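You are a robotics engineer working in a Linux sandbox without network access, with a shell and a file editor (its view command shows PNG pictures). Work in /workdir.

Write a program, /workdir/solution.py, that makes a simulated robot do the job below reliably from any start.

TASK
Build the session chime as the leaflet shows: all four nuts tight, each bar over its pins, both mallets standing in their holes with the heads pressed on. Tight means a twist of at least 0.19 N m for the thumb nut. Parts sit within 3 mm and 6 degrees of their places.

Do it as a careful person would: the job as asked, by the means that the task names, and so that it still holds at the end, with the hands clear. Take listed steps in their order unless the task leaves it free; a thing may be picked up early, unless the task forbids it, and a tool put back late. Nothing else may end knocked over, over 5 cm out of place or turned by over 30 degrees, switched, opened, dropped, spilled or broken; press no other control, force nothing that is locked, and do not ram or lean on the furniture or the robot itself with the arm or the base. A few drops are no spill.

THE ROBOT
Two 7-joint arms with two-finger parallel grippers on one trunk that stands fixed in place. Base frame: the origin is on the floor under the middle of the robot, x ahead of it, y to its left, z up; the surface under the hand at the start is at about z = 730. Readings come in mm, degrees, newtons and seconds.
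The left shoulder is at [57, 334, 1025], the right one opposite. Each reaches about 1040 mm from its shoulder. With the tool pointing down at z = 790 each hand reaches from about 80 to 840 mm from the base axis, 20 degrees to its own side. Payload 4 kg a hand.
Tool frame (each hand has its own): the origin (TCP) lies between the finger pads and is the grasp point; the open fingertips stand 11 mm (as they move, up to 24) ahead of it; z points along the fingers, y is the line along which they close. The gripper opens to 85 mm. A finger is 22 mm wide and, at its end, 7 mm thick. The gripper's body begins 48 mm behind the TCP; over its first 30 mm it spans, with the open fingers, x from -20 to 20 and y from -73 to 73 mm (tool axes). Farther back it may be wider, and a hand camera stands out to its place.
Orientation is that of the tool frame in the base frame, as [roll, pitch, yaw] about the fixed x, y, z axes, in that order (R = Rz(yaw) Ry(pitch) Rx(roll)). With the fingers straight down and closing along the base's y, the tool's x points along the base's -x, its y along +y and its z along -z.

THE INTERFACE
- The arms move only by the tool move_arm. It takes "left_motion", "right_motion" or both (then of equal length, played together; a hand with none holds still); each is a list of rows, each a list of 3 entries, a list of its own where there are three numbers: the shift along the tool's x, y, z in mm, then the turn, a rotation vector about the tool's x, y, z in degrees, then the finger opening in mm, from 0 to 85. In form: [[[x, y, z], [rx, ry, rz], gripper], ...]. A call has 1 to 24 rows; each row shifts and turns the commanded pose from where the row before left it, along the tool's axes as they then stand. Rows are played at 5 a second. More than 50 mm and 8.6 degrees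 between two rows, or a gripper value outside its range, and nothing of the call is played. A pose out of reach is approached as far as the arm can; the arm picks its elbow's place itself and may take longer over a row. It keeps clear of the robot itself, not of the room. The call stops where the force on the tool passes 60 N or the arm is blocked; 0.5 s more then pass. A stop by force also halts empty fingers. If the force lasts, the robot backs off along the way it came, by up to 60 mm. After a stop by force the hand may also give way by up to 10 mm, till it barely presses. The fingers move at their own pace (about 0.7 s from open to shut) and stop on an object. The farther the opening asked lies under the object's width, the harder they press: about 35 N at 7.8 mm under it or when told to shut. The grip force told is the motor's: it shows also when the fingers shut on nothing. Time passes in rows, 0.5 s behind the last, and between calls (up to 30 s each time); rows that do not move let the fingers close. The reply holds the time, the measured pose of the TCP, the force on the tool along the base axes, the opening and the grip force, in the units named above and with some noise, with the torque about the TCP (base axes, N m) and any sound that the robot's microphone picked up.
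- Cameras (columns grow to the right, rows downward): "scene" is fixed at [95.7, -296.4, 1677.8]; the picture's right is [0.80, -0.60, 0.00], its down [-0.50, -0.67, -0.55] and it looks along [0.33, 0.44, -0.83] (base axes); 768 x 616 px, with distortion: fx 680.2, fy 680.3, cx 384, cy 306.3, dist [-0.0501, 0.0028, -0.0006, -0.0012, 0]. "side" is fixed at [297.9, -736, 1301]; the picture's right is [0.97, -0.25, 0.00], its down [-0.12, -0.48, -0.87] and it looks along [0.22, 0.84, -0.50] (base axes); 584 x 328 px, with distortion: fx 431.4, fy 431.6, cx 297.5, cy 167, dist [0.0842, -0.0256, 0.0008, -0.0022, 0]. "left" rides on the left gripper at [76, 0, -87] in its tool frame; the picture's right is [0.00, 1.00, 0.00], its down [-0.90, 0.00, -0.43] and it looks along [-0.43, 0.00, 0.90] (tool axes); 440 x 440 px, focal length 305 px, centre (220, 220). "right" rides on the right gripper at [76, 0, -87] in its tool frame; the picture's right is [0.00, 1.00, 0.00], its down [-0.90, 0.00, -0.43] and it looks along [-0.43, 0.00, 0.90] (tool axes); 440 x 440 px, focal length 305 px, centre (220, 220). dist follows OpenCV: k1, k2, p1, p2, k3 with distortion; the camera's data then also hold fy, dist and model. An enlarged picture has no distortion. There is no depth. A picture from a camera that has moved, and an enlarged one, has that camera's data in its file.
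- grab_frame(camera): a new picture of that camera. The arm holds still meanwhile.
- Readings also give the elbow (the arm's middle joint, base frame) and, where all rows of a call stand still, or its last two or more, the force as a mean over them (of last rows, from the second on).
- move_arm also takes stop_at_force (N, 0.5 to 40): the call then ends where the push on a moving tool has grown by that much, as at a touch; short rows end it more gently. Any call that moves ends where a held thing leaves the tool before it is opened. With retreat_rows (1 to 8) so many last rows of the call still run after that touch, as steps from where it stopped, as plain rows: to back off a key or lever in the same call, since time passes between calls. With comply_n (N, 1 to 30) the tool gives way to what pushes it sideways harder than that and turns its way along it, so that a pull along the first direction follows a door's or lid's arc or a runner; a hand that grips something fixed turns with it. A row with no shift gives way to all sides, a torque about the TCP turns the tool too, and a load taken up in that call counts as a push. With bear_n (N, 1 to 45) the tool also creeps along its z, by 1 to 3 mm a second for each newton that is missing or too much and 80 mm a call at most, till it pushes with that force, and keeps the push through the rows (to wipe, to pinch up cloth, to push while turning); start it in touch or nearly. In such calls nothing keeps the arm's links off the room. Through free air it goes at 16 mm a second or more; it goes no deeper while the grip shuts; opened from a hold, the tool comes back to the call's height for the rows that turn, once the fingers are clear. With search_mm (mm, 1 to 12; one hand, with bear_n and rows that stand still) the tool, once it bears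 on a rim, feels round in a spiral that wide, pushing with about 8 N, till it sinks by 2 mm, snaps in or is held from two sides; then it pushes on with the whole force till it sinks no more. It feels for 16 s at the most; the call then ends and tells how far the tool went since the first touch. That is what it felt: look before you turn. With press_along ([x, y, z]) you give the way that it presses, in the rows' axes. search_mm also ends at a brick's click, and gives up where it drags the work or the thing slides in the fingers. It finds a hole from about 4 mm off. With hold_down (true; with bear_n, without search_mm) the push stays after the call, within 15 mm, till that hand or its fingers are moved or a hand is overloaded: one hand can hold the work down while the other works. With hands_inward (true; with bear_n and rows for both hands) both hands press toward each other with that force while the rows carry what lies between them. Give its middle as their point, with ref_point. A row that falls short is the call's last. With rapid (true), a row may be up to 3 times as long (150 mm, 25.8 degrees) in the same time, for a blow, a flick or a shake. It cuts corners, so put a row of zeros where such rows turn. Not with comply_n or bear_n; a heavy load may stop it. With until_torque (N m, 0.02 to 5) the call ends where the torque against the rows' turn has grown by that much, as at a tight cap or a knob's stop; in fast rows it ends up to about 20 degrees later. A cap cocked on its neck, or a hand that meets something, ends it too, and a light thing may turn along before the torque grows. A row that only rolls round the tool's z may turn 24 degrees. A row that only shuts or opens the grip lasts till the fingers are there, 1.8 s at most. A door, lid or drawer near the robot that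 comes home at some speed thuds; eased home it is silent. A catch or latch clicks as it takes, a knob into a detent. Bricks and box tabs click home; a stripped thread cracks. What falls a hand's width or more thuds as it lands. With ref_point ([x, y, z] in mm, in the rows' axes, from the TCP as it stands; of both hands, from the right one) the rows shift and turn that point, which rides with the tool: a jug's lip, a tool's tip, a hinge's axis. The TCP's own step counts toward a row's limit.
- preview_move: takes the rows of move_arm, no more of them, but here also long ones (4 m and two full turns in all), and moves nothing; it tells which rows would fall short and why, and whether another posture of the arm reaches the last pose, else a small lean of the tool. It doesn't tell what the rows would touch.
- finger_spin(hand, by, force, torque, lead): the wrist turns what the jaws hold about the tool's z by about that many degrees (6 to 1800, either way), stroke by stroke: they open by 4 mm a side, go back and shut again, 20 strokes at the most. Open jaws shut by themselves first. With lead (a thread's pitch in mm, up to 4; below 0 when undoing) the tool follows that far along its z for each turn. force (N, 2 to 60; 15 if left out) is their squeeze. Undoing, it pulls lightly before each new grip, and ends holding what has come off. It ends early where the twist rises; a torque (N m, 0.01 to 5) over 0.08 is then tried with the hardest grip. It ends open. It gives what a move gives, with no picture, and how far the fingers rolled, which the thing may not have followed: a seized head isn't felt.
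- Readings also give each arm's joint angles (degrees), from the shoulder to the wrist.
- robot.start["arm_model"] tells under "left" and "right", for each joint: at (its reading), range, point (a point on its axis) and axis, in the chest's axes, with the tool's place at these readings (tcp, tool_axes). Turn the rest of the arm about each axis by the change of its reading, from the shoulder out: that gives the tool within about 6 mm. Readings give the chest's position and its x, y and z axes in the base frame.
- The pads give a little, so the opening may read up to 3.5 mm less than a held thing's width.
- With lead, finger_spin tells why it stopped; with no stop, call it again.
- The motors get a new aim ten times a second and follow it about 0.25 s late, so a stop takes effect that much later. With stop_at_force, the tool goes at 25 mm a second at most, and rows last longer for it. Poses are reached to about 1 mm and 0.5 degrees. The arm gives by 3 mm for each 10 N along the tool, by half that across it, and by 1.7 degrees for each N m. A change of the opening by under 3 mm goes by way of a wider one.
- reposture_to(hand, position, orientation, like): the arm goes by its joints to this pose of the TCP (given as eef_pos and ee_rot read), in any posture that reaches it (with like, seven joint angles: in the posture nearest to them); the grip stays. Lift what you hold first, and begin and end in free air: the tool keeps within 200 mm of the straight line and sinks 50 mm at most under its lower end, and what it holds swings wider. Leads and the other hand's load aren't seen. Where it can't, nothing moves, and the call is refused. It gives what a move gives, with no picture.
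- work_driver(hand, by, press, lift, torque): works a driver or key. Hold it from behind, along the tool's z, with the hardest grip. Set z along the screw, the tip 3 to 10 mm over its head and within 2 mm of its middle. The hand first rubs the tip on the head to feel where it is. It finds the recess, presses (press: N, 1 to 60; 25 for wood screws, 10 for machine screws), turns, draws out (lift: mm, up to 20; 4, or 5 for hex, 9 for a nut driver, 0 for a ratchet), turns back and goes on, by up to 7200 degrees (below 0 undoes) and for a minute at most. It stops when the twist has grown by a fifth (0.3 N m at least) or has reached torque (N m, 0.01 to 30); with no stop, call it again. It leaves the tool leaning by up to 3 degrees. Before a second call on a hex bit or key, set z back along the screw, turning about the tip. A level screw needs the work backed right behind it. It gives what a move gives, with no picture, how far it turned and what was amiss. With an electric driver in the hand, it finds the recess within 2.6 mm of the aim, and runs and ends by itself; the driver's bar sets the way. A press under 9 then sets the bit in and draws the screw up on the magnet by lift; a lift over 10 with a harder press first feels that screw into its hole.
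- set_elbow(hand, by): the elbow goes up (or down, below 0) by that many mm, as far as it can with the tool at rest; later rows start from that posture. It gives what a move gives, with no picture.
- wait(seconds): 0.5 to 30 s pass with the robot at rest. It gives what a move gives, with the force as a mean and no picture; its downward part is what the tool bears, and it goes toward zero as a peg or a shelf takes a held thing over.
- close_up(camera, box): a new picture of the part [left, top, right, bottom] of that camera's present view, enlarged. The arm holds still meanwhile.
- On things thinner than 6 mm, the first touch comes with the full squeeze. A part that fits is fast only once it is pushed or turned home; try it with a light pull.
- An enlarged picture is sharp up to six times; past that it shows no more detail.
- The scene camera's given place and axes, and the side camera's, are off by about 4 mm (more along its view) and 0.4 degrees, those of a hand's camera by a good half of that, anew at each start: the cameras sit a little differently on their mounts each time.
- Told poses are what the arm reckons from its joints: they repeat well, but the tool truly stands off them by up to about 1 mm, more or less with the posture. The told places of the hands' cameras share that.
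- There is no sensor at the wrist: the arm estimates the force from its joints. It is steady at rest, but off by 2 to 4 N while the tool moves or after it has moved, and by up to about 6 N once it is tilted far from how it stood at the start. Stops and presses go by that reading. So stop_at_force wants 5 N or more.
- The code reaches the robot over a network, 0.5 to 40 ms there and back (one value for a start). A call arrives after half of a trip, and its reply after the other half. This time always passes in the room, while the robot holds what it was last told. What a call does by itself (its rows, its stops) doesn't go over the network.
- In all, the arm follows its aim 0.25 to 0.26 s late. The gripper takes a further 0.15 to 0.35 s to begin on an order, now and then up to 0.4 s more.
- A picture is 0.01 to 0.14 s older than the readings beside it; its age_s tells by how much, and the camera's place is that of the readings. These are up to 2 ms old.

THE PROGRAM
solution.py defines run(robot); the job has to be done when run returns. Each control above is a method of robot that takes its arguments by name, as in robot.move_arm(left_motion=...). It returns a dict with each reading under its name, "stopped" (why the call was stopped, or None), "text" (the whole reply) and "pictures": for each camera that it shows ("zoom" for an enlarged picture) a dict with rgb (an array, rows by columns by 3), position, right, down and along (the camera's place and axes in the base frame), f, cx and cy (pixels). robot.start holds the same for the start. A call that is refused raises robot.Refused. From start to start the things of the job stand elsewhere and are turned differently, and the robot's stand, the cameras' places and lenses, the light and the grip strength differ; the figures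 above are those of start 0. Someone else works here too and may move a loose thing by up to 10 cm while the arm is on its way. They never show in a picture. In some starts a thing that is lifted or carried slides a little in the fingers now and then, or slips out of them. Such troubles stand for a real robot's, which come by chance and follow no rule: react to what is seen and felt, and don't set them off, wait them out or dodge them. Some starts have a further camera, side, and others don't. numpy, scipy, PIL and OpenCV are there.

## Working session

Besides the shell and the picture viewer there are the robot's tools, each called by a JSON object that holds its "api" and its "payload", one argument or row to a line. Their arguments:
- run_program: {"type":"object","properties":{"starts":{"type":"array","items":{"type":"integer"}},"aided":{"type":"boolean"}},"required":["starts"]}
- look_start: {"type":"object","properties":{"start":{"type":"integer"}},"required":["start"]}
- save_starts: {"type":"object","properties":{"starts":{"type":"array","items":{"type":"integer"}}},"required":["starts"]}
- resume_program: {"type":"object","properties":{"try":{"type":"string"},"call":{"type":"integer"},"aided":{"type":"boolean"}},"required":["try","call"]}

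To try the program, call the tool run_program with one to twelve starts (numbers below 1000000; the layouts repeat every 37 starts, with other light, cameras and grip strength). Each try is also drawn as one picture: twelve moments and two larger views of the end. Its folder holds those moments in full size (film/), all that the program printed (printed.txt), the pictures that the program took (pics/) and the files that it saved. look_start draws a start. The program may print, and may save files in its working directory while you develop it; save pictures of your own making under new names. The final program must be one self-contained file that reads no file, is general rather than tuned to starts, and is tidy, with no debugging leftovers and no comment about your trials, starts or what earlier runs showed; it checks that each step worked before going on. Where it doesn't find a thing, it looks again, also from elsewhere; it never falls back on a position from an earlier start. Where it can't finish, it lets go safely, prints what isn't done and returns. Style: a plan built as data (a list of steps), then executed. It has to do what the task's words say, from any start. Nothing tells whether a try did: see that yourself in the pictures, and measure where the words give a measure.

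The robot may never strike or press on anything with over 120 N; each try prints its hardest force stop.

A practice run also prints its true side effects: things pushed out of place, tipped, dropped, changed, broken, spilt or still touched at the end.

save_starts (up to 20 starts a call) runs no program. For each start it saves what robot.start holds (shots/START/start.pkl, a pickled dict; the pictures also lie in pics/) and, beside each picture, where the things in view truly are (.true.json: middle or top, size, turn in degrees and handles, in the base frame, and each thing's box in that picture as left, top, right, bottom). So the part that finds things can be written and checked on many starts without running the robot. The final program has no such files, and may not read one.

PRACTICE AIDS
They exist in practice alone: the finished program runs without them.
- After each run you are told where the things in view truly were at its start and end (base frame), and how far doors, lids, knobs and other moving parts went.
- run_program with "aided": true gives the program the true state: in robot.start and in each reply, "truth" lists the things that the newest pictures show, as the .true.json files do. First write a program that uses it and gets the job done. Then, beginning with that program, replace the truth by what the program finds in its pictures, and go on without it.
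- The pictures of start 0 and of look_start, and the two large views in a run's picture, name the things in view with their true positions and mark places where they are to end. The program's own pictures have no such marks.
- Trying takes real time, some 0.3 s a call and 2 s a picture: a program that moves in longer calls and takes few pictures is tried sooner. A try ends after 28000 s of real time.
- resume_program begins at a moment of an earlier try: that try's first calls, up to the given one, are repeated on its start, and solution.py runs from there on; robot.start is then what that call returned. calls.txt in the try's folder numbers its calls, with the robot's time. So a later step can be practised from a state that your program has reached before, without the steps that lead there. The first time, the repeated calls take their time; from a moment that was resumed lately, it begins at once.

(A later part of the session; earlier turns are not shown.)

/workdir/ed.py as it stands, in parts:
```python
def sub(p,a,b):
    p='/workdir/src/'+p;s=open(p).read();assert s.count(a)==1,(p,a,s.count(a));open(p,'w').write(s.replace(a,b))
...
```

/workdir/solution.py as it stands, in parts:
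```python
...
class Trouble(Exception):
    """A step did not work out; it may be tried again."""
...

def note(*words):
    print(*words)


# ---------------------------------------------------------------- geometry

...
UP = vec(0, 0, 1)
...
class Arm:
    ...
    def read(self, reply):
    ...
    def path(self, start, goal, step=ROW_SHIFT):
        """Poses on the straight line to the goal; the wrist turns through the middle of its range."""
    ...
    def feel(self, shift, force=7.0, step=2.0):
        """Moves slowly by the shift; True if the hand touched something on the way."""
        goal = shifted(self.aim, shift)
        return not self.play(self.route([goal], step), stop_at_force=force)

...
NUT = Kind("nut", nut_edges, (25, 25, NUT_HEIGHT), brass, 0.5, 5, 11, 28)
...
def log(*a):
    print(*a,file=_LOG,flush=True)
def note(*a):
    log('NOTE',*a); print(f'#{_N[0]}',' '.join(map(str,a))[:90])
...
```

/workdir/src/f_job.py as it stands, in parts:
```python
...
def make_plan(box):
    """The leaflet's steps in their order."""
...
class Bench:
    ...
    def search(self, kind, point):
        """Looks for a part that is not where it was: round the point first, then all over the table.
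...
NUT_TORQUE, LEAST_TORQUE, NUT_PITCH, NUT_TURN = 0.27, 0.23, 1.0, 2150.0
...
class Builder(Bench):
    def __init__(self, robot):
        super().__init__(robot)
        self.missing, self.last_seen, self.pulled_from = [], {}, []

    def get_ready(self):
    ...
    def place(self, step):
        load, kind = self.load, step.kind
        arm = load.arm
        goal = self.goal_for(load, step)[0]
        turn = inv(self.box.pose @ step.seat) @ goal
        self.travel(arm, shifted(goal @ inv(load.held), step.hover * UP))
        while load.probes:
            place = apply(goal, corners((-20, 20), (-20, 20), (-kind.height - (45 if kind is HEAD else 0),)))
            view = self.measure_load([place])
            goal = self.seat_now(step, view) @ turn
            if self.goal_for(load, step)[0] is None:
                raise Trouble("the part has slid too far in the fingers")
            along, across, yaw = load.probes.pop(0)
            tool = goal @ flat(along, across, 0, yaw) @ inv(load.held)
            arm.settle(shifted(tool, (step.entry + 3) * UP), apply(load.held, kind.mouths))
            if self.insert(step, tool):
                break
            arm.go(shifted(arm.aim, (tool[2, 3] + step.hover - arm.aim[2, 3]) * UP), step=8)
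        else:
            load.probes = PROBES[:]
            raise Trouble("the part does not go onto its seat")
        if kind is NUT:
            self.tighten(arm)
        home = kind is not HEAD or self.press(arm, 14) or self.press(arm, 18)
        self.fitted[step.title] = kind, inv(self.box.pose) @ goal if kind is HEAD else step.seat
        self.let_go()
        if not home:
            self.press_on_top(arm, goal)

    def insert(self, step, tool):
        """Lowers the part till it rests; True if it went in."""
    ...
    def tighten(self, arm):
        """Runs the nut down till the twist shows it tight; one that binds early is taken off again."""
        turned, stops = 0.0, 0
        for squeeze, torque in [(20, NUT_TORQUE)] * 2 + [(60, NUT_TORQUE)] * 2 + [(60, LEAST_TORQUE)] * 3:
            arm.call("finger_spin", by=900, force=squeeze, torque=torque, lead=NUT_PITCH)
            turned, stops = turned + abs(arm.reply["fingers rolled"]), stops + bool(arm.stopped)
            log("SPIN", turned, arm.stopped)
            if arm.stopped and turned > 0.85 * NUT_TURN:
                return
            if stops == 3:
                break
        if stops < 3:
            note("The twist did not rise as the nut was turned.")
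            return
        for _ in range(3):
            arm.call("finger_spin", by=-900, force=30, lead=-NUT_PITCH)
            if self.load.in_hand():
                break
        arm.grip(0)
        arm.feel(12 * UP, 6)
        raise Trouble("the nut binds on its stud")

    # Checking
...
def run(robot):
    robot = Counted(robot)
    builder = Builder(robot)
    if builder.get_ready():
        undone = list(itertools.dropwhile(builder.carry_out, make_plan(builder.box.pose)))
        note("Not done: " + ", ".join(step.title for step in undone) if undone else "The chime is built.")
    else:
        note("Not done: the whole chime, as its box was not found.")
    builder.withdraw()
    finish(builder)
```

```bash
cd /workdir; cat src/d_find.py
```

```text
# ---------------------------------------------------------------- finding things

WORK_AREA = (180, 1100, -620, 700)
CELL = 2.0
OPPONENT = np.array([[1 / 3, 1 / 3, 1 / 3], [1, -1, 0], [0.5, 0.5, -1]], np.float32)


def table_tone(view):
    points = corners(np.arange(220, 950, 8), np.arange(-520, 520, 8), (TABLE,))
    pixels = view.project(points)
    tones = sample(view.tone, pixels)[view.sees(pixels)]
    return np.median(tones if len(tones) > 50 else view.tone.reshape(-1, 3), axis=0)


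class Chart:
    """A top view of one level, fused from several pictures; the ignored blocks look like table in it."""

    def __init__(self, views, area, level, ignored=NOTHING):
        x, y = np.meshgrid(np.arange(*area[:2], CELL), np.arange(*area[2:], CELL))
        self.points, self.origin = np.dstack([x, y, 0 * x + level]), vec(area[0], area[2])
        layers = []
        for view in views:
            pixels = view.project(self.points)
            colour = (sample(view.tone, pixels) - table_tone(view)) @ OPPONENT.T
            colour *= sample(view.free_of(ignored), pixels)[..., None]
            layers.append(np.where(view.sees(pixels)[..., None], colour, np.inf).astype(np.float32))
        layers = np.array(layers)
        layers.sort(axis=0)
        count = np.isfinite(layers).sum(0)
        middle = [np.take_along_axis(layers, np.maximum(count - k, 0)[None] // 2, 0)[0] for k in (0, 1)]
        self.seen = count[..., 0] > 0
        self.colour = cv2.GaussianBlur(np.where(count > 0, (middle[0] + middle[1]) / 2, 0), (0, 0), 0.7)
        light, red, yellow = np.moveaxis(self.colour, -1, 0)
        busy = cv2.blur(np.abs(light - cv2.blur(light, (7, 7))), (5, 5))
        self.odd = (np.hypot(1.5 * red, yellow - 0.14 * light) > 0.17) | (light < -0.95) | (busy > 0.09)

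    def bare_round(self, point, radius):
        """The share of bare table on a circle."""
        circle = apply(frame(point), ring(0, 0, 0, radius)[:, :3])
        return sample(np.float32(self.seen & ~self.odd), (circle[:, :2] - self.origin) / CELL).mean()

    def cover(self, mask, points, margin=0.0):
        """Marks the cells within the margin of the points' outline."""
        hull = cv2.convexHull(np.round((points[:, :2] - self.origin) / CELL).astype(np.int32))
        cv2.fillConvexPoly(mask, hull, 1)
        cv2.polylines(mask, [hull], True, 1, max(1, int(2 * margin / CELL)))

    def patches(self, test, length, width, yaws, sides, count):
        """Where an oblong that passes the colour test stands out against its sides: pairs of contrast and pose."""
        like, reach = np.float32(np.clip(test(self.colour), 0, 1)), np.hypot(length, width) // (2 * CELL) + 1
        x, y = np.meshgrid(*[np.arange(-reach, reach + 1) * CELL] * 2)
        best, turn = np.zeros(like.shape, np.float32), np.zeros(like.shape)
        for yaw in yaws:
            c, s, _ = direction(yaw)
            inside = np.float32((abs(c * x + s * y) < length / 2) & (abs(c * y - s * x) < width / 2))
            mean = cv2.filter2D(like, -1, inside / inside.sum(), borderType=cv2.BORDER_CONSTANT)
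            beside = [np.roll(mean, np.round(-1.25 * width / CELL * direction(yaw + side)[:2]).astype(int), (1, 0))
                      for side in sides]
            contrast = mean - np.max(beside, axis=0)
            turn[contrast > best] = yaw
            best = np.maximum(best, contrast)
        places = []
        while len(places) < count and best.max() > 0.04:
            cell = np.unravel_index(best.argmax(), best.shape)
            places.append((float(best[cell]), flat(*self.points[cell], turn[cell])))
            offset = np.abs(apply(inv(places[-1][1]), self.points))
            best[(offset[..., 0] < max(0.6 * length, 20)) & (offset[..., 1] < max(0.6 * width, 20))] = 0
        return places

    def proposals(self, kind, count):
        if kind.round:
            return self.patches(kind.colour, 0.8 * kind.width, 0.8 * kind.width, [0], range(0, 360, 45), count)
        length, width, step = {RAIL: (248, 9, 2), BOX: (372, 123, 5)}.get(kind, (kind.length, kind.width, 7.5))
        return self.patches(kind.colour, length, width, np.arange(0, 180, step), (-90, 90), count)


def views_of(views, point, count=4):
    """The pictures that show the point largest."""
    showing = [view for view in views if view.sees(view.project(point[None]))[0]]
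    return sorted(showing, key=lambda view: -view.scale(point))[:count]


def match(views, part, reach, step=1.0, hidden=()):
    """Fits a part whose height and tilt are known, within reach of its pose."""
    kind, standing = part.kind, part.kind.round and abs(part.pose[2, 2]) > 0.97
    level = flat(*part.middle, heading(part.pose[:, 0]))
    attitude = inv(level) @ part.pose
    turn = 0 if standing else min(np.degrees(2 * reach / max(kind.length, kind.height)), 15)
    level, share = fit(views, turned(kind.edges, attitude), level, (reach, reach, 0, 0, 0, turn), step,
                       (reach, reach, 0.25, 0, 0, turn), hidden)
    return level @ attitude, share


def resting_heights(kind):
    """The heights at which the top of such a part may be found."""
    raised = [STICK_FOOT] if kind is STICK else [0, RACK_HEIGHT] if kind in BARS else [0]
    return [TABLE + kind.height + height for height in raised]


def find_box(views):
    """The box's pose; which end is which is left open."""
    fits = []
    for _, place in Chart(views, WORK_AREA, TABLE + BOX_HEIGHT).proposals(BOX, 2):
        for flip in (0, 180):
            near = views_of(views, place[:3, 3], 5)
            pose = sweep(near, box_edges, place @ flat(0, 0, 0, flip), (60, 28, 0, 0, 0, 8), 4)
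            fits.append(match(near, Part(BOX, pose), 8, 2))
    return max(fits, key=lambda fit: fit[1], default=(None, 0))


def find_parts(views, area, wanted, taken):
    """Looks for as many parts of each kind as are wanted, except inside the blocks that are taken."""
    low = Chart(views, area, TABLE + 15)
    sightings = []
    for kind, count in wanted.items():
        chart = Chart(views, area, TABLE + STAND_HEIGHT + 4) if kind is STICK else low
        for contrast, place in chart.proposals(kind, count + (1 if kind in BARS else 12 if kind is STICK else 6)):
            near = views_of(views, place[:3, 3])
            stand = posed(flat(*place[:2, 3], TABLE), block((-20, 20), (-20, 20), (0, STAND_HEIGHT * (kind is STICK))))
            reach, step = (12, 2) if kind is RAIL else (6, 1.5)
            fits = [match(near, Part(kind, flat(*place[:2, 3], top, heading(place[:, 0]))), reach, step, stand)
                    for top in resting_heights(kind)]
            pose, share = max(fits, key=lambda fit: fit[1])
            alone = 0.6 + 0.4 * low.bare_round(pose[:3, 3], 29) if kind in (NUT, HEAD) else 1
            sightings.append((share * alone * contrast ** 0.3, Part(kind, pose)))
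    parts = []
    for merit, part in sorted(sightings, key=lambda sighting: -sighting[0]):
        others = np.vstack([taken] + [other.solid for other in parts])
        missing = wanted[part.kind] - sum(other.kind is part.kind for other in parts)
        if merit > 0.3 and missing and gap(posed(part.pose, block((-4, 4), (-4, 4), (-20, 20))), others) > 0:
            parts.append(part)
            part.merit = merit  # dev
    find_parts.all = sightings  # dev
    return parts, low


def glimpses(views, area, kind, blinds):
    """Places, the likeliest first, where a part may lie. Each of the blinds is a solid that is ignored in its turn."""
    ranked = []
    for ignored in blinds:
        places = []
        for level in TABLE + vec(8, 24, 42, 58):
            chart = Chart(views, area, level, ignored)
            places += chart.proposals(kind, 6 if kind.round else 2)
            if kind is STICK:
                places += chart.patches(black, 70, 10, np.arange(0, 180, 10), (-90, 90), 5)
            if kind is RAIL:
                places += chart.patches(beech, 320, 14, np.arange(0, 180, 2), (-90, 90), 2)
        ranked += enumerate(place for _, place in sorted(places, key=lambda pair: -pair[0]))
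    chosen = []
    for _, place in sorted(ranked, key=lambda pair: pair[0]):
        apart = [np.abs((inv(place) @ other)[:3, 3]) for other in chosen]
        if on_bench(place[:3, 3]) and not any(x < 12 + kind.length / 6 and y < 12 and z < 20 for x, y, z in apart):
            chosen.append(place)
    return chosen


def on_bench(point):
    return point[0] > 215 and abs(point[1]) < HAND_ROOM - 70


def attitudes(kind):
    """The ways in which a fallen part may lie, as poses round the middle of what was glimpsed; and the spans to search."""
    middle = frame((0, 0, kind.height * (0.75 if kind is STICK else 0.5)))
    if kind is STICK:
        turns, spans = [(0, 0), *itertools.product((45, 60, 75, 90, 105, 120), (0, 180))], (14, 6, 14, 0, 7, 7)
    elif kind.round:
        turns, spans = [(0, 0), (180, 0), *itertools.product((45, 90), range(0, 360, 20))], (6, 6, 12, 0, 0, 0)
    elif kind is RAIL:
        turns, spans = itertools.product((0, -7, 7), (0, -35, 35, -90, 90, -120, 120)), (18, 6, 12, 0, 3.5, 2)
    else:
        turns, spans = itertools.product((0, -14, 14, -28, 28), (0, -30, 30, -60, 60, 90)), (12, 6, 12, 0, 7, 5)
    if kind.round:
        return [frame(R=rot((0, 0, yaw)) @ rot((0, tilt, 0))) @ middle for tilt, yaw in turns], spans
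    return [frame(R=rot((0, pitch, 0)) @ rot((roll, 0, 0))) @ middle for pitch, roll in turns], spans


# The blocks of all that is known to be on the table, and those of the kit's parts among them.
Things = namedtuple("Things", "solids parts")


def locate(views, kind, place, things):
    """The part as it lies, any way up, near the place; and the share of its edges found."""
    (poses, spans), starts = attitudes(kind), []
    step = 2 if kind in (NUT, HEAD) else 3
    tries = [(attitude, place, spans) for attitude in poses]
    if kind in (NUT, HEAD):
        tries += [(attitude, flat(*place[:2, 3], TABLE + kind.height / 2), (8, 8, 0, 0, 0, 0)) for attitude in poses[:2]]
    for attitude, guess, reach in tries:
        model = turned(kind.edges, attitude)
        level = sweep(views, model, guess, reach, step, things.solids)
        starts.append((refine(views, model, level, (5, 5, 5, 15, 15, 15), 1.5 * step, things.solids, rounds=3), attitude))
    poses = [level @ attitude for (level, _), attitude in sorted(starts, key=lambda start: -start[0][1])[:4]]
    if kind is RAIL:
        poses = [pose @ frame((pins * PIN_PITCH, 0, 0)) for pose in poses[:3] for pins in range(-2, 3)]
    return max((trace_part(views, kind, pose, things) for pose in poses), key=lambda fit: fit[1])


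def standing(views, kind, places, things):
    """The best fits of the part as it would stand upright on whatever lies under each place."""
    tops, fits = block_corners(things.solids)[..., 2].max(1), []
    for place in places:
        point, near = vec(*place[:2, 3], TABLE), views_of(views, place[:3, 3], 3)
        column = posed(frame(point), block((-1, 1), (-1, 1), (0, 60)))
        ground = max([TABLE] + [top for top, solid in zip(tops, things.solids) if gap(column, solid[None]) < 0])
        if near:
            fits.append((*match(near, Part(kind, flat(*point[:2], ground + kind.height)), 9, 1.5, things.solids), near))
    return [trace_part(near, kind, pose, things) for pose, _, near in sorted(fits, key=lambda fit: -fit[1])[:8]]


def trace_part(views, kind, pose, things):
    """Fits a fallen part in all its freedoms; its share is that in the two pictures that show it best."""
    pose, _ = refine(views, kind.edges, pose, (3, 3, 3, 8, 8, 0 if kind.round else 3), 2.5, things.solids)
    part = Part(kind, pose, strayed=True)
    if kind in (NUT, HEAD) and abs(pose[2, 2]) > 0.985:
        pose = frame(part.middle, rot((0, 0 if pose[2, 2] > 0 else 180, 0))) @ frame((0, 0, kind.height / 2))
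    part.pose, _ = refine(views, kind.edges, pose, (2, 2, 2, 0, 0, 0), 1.5, things.solids)
    shares = [refine([view], kind.edges, part.pose, (0.3, 0.3, 0.3, 0, 0, 0), 1.5, things.solids, rounds=3)[1]
              * looks_right(view, part) * min(1, exposure(view, part, things.solids) / 0.55) for view in views]
    return part, sum(sorted(shares)[-2:]) / 2 * plausible(part, things)


def exposure(view, part, solids):
    """The share of the part's edges in the picture that the solids leave in sight."""
    shown, every = (visible_edges(view, part.kind.edges, part.pose, hidden)[0][:, 7].sum() for hidden in (solids, ()))
    return shown / max(every, 1)


def looks_right(view, part):
    """How well the colours in the picture fit: a head is ivory, a stick's sleeve is darker than its shaft."""
    def colour(points):
        tones = sample(view.tone, view.project(apply(part.pose, points)))
        return (np.median(tones, axis=0) - view.arm.table_tone) @ OPPONENT.T

    if part.kind is HEAD:
        return np.clip(1.6 - math.dist(colour((HEAD.hull - HEAD_HEIGHT / 2 * UP) / 2)[1:], (-0.09, -0.14)) / 0.13, 0, 1)
    if part.kind is STICK:
        shaft, sleeve = (colour(np.outer(np.arange(top, top + 40, 2), -UP))[0] for top in (25, 80))
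        return np.clip((shaft - sleeve) / 0.45, 0, 1)
    return 1.0


def plausible(part, things):
    """1 if the part rests on something and does not stick in it, else less."""
    core = part.solid[:1]
    core[:, 3:6] *= 0.3
    if gap(part.solid, np.vstack([things.solids, TABLE_TOP])) > 5 or part.heights.min() < TABLE - 5 or gap(core, things.parts) < -1:
        return 0.0
    return 1.0 if gap(core, things.solids) > -1 else 0.75


def face_up(views, bar):
    """The bar's pose with its top on the face that bears the letters."""
    evidence, end = 0.0, bar.kind.length / 2
    for view, side in itertools.product(views, (1, -1)):
        facing = side * unit(view.camera[:3, 3] - bar.middle) @ bar.pose[:3, 2]
        letters = [corners(sign * (end - np.arange(5, 17)), np.arange(-4, 5), (min(side, 0) * BAR_HEIGHT,)) for sign in (1, -1)]
        pixels = [view.project(apply(bar.pose, points)) for points in letters]
        spreads = [sample(view.tone, spot).std(0).max() for spot in pixels if view.sees(spot).all()]
        if spreads and facing > 0.1:
            log("letters", side, "%.2f" % facing, np.round(spreads, 2))
            evidence += side * facing ** 2 * min(np.mean(spreads) - 0.1, 0.1)
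    return bar.pose if evidence >= 0 else bar.pose @ frame((0, 0, -BAR_HEIGHT), rot((180, 0, 0)))


def bore_down(views, head):
    """The head's pose with its underside at the end that shows the dark bore."""
    evidence = 0.0
    for view, side in itertools.product(views, (1, -1)):
        facing = side * unit(view.camera[:3, 3] - head.middle) @ head.pose[:3, 2]
        circles = [view.project(apply(head.pose, ring(0, 0, min(side, 0) * HEAD_HEIGHT, radius)[:, :3])) for radius in (1.5, 6.2)]
        if facing > 0.35 and view.sees(circles[1]).all():
            inner, outer = (np.median(sample(view.tone, circle).mean(1)) for circle in circles)
            log("letters bore", side, "%.2f %.2f" % (facing, outer - inner))
            evidence += side * facing ** 2 * np.clip(0.2 - (outer - inner), -0.3, 0.2)
    return head.pose if evidence >= 0 else head.pose @ frame((0, 0, -HEAD_HEIGHT), rot((180, 0, 0)))


def find_leaflet(views, chart):
    half, fits = LEAFLET_WIDTH / 2, []
    for _, place in chart.patches(paper, LEAFLET_WIDTH, 40, range(81, 100, 3), [90], 7):
        guess = flat(*apply(place, (0, 20, 0))[:2], TABLE + 4, heading(place[:, 0]) - 90)
        pose = sweep(views, leaflet_edges, guess, (25, 35, 0, 0, 0, 3), 3)
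        fits.append(refine(views, leaflet_edges, pose, (5, 5, 1, 0, 0, 2), 4))
    pose, share = max(fits, key=lambda fit: fit[1], default=(None, 0))
    if share < 0.5:
        return NOTHING
    board = block((0, 5), (-half, half), (0, LEAFLET_HEIGHT))
    foot = block((0, 200), (-half, half), (-4, 6))
    return np.vstack([posed(pose @ frame(R=rot((0, LEAFLET_LEAN, 0))), board), posed(pose, foot)])


def find_clutter(views, chart, known):
    """Blocks round whatever is neither table nor known, and the points of bare table."""
    odd = chart.odd & chart.seen
    explained = np.zeros(odd.shape, np.uint8)
    for points in block_corners(known):
        tall = points[:, 2].max() > TABLE + 200
        seen = [view.on_level(view.project(points), chart.points[0, 0, 2]) for view in views] if tall else []
        for outline_points in [points] + [np.clip(shadow, -3000, 3000) for shadow in seen]:
            chart.cover(explained, outline_points, 16)
    clutter = ndimage.binary_closing(odd, np.ones((3, 3))) & (explained == 0) & (chart.points[..., 0] > 290)
    clutter = ndimage.binary_opening(clutter, np.ones((8, 8)))
    labels, count = ndimage.label(clutter)
    large = np.bincount(labels.ravel()) * CELL ** 2 > 110 ** 2
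    blocks, tile = [NOTHING], 16
    for i, k in itertools.product(range(0, odd.shape[0], tile), range(0, odd.shape[1], tile)):
        here = labels[i:i + tile, k:k + tile]
        if here.any():
            points = chart.points[i:i + tile, k:k + tile][here > 0]
            low, high = points.min(0) - 3, points.max(0) + 3
            blocks.append(block((low[0], high[0]), (low[1], high[1]), (TABLE, TABLE + (330 if large[here.max()] else 105))))
    free = chart.seen & ~ndimage.binary_opening(odd & (explained == 0), np.ones((5, 5)))
    return np.vstack(blocks), chart.points[ndimage.distance_transform_edt(np.pad(free, 1))[1:-1, 1:-1] * CELL > 45]
```

```bash
cd /workdir; head -5 runs/025_start1/calls.txt | cut -c1-250; grep -m3 finger_spin runs/025_start1/calls.txt | cut -c1-300; cat > /tmp/e3.py <<'EOF'
import sys; sys.path.insert(0,'/workdir')
from ed import *
sub('f_job.py','''        if kind is NUT:
            self.tighten(arm)
''','''        if kind is NUT:
            self.tight[step.title] = self.tighten(arm)
''')
sub('f_job.py','''        """Runs the nut down till the twist shows it tight; one that binds early is taken off again."""
        turned, stops = 0.0, 0
''','''        """Runs the nut down; True if the twist shows it tight. One that binds early is taken off again."""
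        rolled, stops = 0.0, 0
''')
sub('f_job.py','''            turned, stops = turned + abs(arm.reply["fingers rolled"]), stops + bool(arm.stopped)
            log("SPIN", turned, arm.stopped)
            if arm.stopped and turned > 0.85 * NUT_TURN:
                return
            if stops == 3:
                break
        if stops < 3:
            note("The twist did not rise as the nut was turned.")
            return
        for _ in range(3):
''','''            rolled, stops = rolled + abs(arm.reply["fingers rolled"]), stops + bool(arm.stopped)
            log("SPIN", rolled, arm.stopped)
            if arm.stopped and rolled > 0.85 * NUT_TURN:
                return True
            if stops == 3:
                self.take_off(arm)
                raise Trouble("the nut binds on its stud")
        return False

    def take_off(self, arm):
        for _ in range(3):
''')
sub('f_job.py','''        arm.feel(12 * UP, 6)
        raise Trouble("the nut binds on its stud")
''','''        arm.feel(12 * UP, 6)
''')
sub('f_job.py','''        self.missing, self.last_seen, self.pulled_from = [], {}, []
''','''        self.missing, self.last_seen, self.pulled_from, self.tight = [], {}, [], {}
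''')
sub('f_job.py','''        undone = list(itertools.dropwhile(builder.carry_out, make_plan(builder.box.pose)))
        note("Not done: " + ", ".join(step.title for step in undone) if undone else "The chime is built.")
''','''        plan = make_plan(builder.box.pose)
        undone = [step.title for step in itertools.dropwhile(builder.carry_out, plan)]
        undone += [f"{title} did not show the twist of a tight nut" for title, tight in builder.tight.items() if not tight]
        note("Not done: " + ", ".join(undone) if undone else "The chime is built.")
''')
EOF
python3 /tmp/e3.py; cat > fin <<'EOF'
#!/usr/bin/env python3
import glob,re,ast,sys
src=''.join(open(f).read() for f in sorted(glob.glob('/workdir/src/[a-f]_*.py')))
src=src.replace('def note(*words):\n    print(*words)\n\n\n','')
out=[l for l in src.split('\n') if not re.search(r'(^\s*|: )(log|dump|dump_state|dump_locate|trace|trace_way|finish)\(|# dev$|Counted\(',l)]
src=re.sub(r'\bnote\(','print(','\n'.join(out))
ast.parse(src);open(sys.argv[1] if len(sys.argv)>1 else '/workdir/solution.py','w').write(src)
print(len(out),'lines')
EOF
chmod +x fin; ./fin /tmp/final.py; awk 'length>120{print FILENAME":"FNR": "length}' /tmp/final.py | wc -l;  awk 'length>120' /tmp/final.py
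```

```text
1 7.5 s reposture_to
2 15.2 s reposture_to
3 17.1 s move_arm
4 19.7 s move_arm
5 22.0 s move_arm
112 285.3 s finger_spin
113 357.6 s finger_spin
114 411.9 s finger_spin
2350 lines
43
        if np.linalg.norm(top - self.elbow) > 70 or self.side * self.elbow[1] > max(self.side * top[1] + 15, ELBOW_ROOM - 35):
    return turned(from_above(height / 2, width), frame((0, side * width / 2, -height / 2), rot((-90 * side, 0, 0))))(eye)
    """The model of a convex turned part with a bore underneath. profile: radius, height and the weight of the crease there."""
        holes = [ring(side * BAR_HOLE * length, 0, -BAR_HEIGHT * (rise < 0), 3.25, 1) for side in (-1, 1) if abs(rise) > 0.3]
head_edges = barrel([(8.8, 0, 0), (11.8, -1.8, 1), (13.4, -5.8, 0), (13.4, -16.2, 0), (11.8, -20.2, 0.4), (8.8, -22, 0.6)], 3.3)
        self.band, self.flanks = 2 * band, corners((0,), (-self.grip / 2, self.grip / 2), np.linspace(-band, band, 25) - waist)
           + [block(xs, ys, (-SLOT_DEPTH, 0)) for xs, ys in (((-186.2, -144), (-61.7, 61.7)), ((107, 186.2), (-61.7, 61.7)),
                                                             ((-144, 107), (-61.7, -15.7)), ((-144, 107), (15.7, 61.7)))])
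                blocks.append(posed(part.pose, block((x - 7, x + 7), (-44, 44), (-BAR_HEIGHT - RACK_HEIGHT, -BAR_HEIGHT))))
    """The ways in which a fallen part may lie, as poses round the middle of what was glimpsed; and the spans to search."""
        tries += [(attitude, flat(*place[:2, 3], TABLE + kind.height / 2), (8, 8, 0, 0, 0, 0)) for attitude in poses[:2]]
        starts.append((refine(views, model, level, (5, 5, 5, 15, 15, 15), 1.5 * step, things.solids, rounds=3), attitude))
    if gap(part.solid, np.vstack([things.solids, TABLE_TOP])) > 5 or part.heights.min() < TABLE - 5 or gap(core, things.parts) < -1:
        letters = [corners(sign * (end - np.arange(5, 17)), np.arange(-4, 5), (min(side, 0) * BAR_HEIGHT,)) for sign in (1, -1)]
        circles = [view.project(apply(head.pose, ring(0, 0, min(side, 0) * HEAD_HEIGHT, radius)[:, :3])) for radius in (1.5, 6.2)]
            blocks.append(block((low[0], high[0]), (low[1], high[1]), (TABLE, TABLE + (330 if large[here.max()] else 105))))
        self.opening = round((kind.grip + 14 * math.sin(math.radians(self.skew))) / math.cos(math.radians(self.skew)) + spare)
        if (sideways or upright < (0.5 if part.strayed and not kind.round else 0.36)) and arm.reaches(frame(part.middle, R), -25 - offsets[-1]):
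            options += [(0.5 * angle_between(R[:, 2], -UP) + abs(offset) * (0.15 if kind is RAIL else 0.3) + 15 * shy, R, offset, shy)
    moves = [(share * kind.length, False, way) for share in ([0] if kind.round else (0, -0.41, -0.2, 0.2, 0.41)) for way in ways]
        moves += [(share * kind.length, True, direction(line + way)) for share in (-0.33, 0.33) for way in (60, 90, 120, -60, -90, -120)]
    for (offset, hooked, way), aside, tilt in itertools.product(moves, (0, -10, 10, -20, 20, -30, 30, -45, 45, -70, 70), (0, *TILTS)):
                last = touching(first[:3, 3] + lowest_tip(first[:3, :3]) + length * way, toward, tilt * (1 + length / 430 * way @ direction(toward)))
    """The option with the least cost, and that cost. The extra part of it is worked out only as far as it can matter."""
                if all(within_range(arm, shifted(grip.tool, 15 * direction(way)), backed(grip.tool, 110)) for way in (0, 120, 240))]
        return np.vstack([self.leaflet, self.fixtures] + [thing.solid for thing in self.things() if thing is not without])
                     for share, tilt, more in itertools.product((1, 0.65, 0.35), (0, 10, -10, 20, -20, 30, 40, 50), (0, 60, 120)))
                                            apply(self.box.pose, corners((end - 45, end + 45), (-62, 62), (0,))), PAD_OPENING)]
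            return math.dist(middle, point) / 2000 + 0.15 * sum(math.dist(middle, ghost) < 15 for ghost in self.ghosts) - fit[1]
            part, share = max(trace_part(near, kind, suspect.pose, self.known()), locate(near, kind, place, self.known()),
        hidden = np.vstack([NOTHING] + [posed(view.tool @ self.load.held, self.load.kind.solid) for view in views if self.load])
        """The cost of putting the part down again: righted, nearer to upright, or merely where it is easier to get at."""
                   for part in parts for arm in self.arms for cost, *way in approaches(arm, part, heading(self.box.pose[:, 0]))]
            now, midway, spare = [gap(posed(shifted(pose, 3 * UP), kind.solid), others, 50) for pose in (part.pose, between, after)]
            arm.play([shifted(pose, pressed) for pose in [first, first, *arm.path(first, last, 4), last]], stop_at_force=30)
        hold = frame(R=rot((0, STICK_SLANT * (kind is STICK), 0))) @ inv(frame((0, 0, fingertip(kind.grip) - kind.depth), tool_rotation(0)))
                 for rank, (_, laid) in enumerate(layings(kind, load.held, 5) or layings(kind, load.held, 15)) for turn in range(-180, 180, 20)]
            if spare < 14 or apply(part.pose, kind.corners)[:, 0].min() < 260 or room(tool, kind.release, obstacles) < 4:
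            regrips = [gap(posed(above(part.middle, 20, heading(part.pose[:, 0]) + turn), hand_solid(45)), obstacles, 12)
            cost = 4 * posture_cost(arm, tool) + 15 * max(0, (32 if part.tilt < 17 else 60) - spare) + 15 * (24 - sum(regrips))
        pose, share = fit([view], turned(stick_edges, standing), foot, (2, 2, 0, 2, 2, 0), 0.8, (1, 1, 0.25, 1.2, 1.2, 0),
        return share > kind.sure and np.hypot(*off[:2]) < (4 if kind is HEAD else 3) and off[2] < (6 if kind is STICK else 3)
        undone += [f"{title} did not show the twist of a tight nut" for title, tight in builder.tight.items() if not tight]
```

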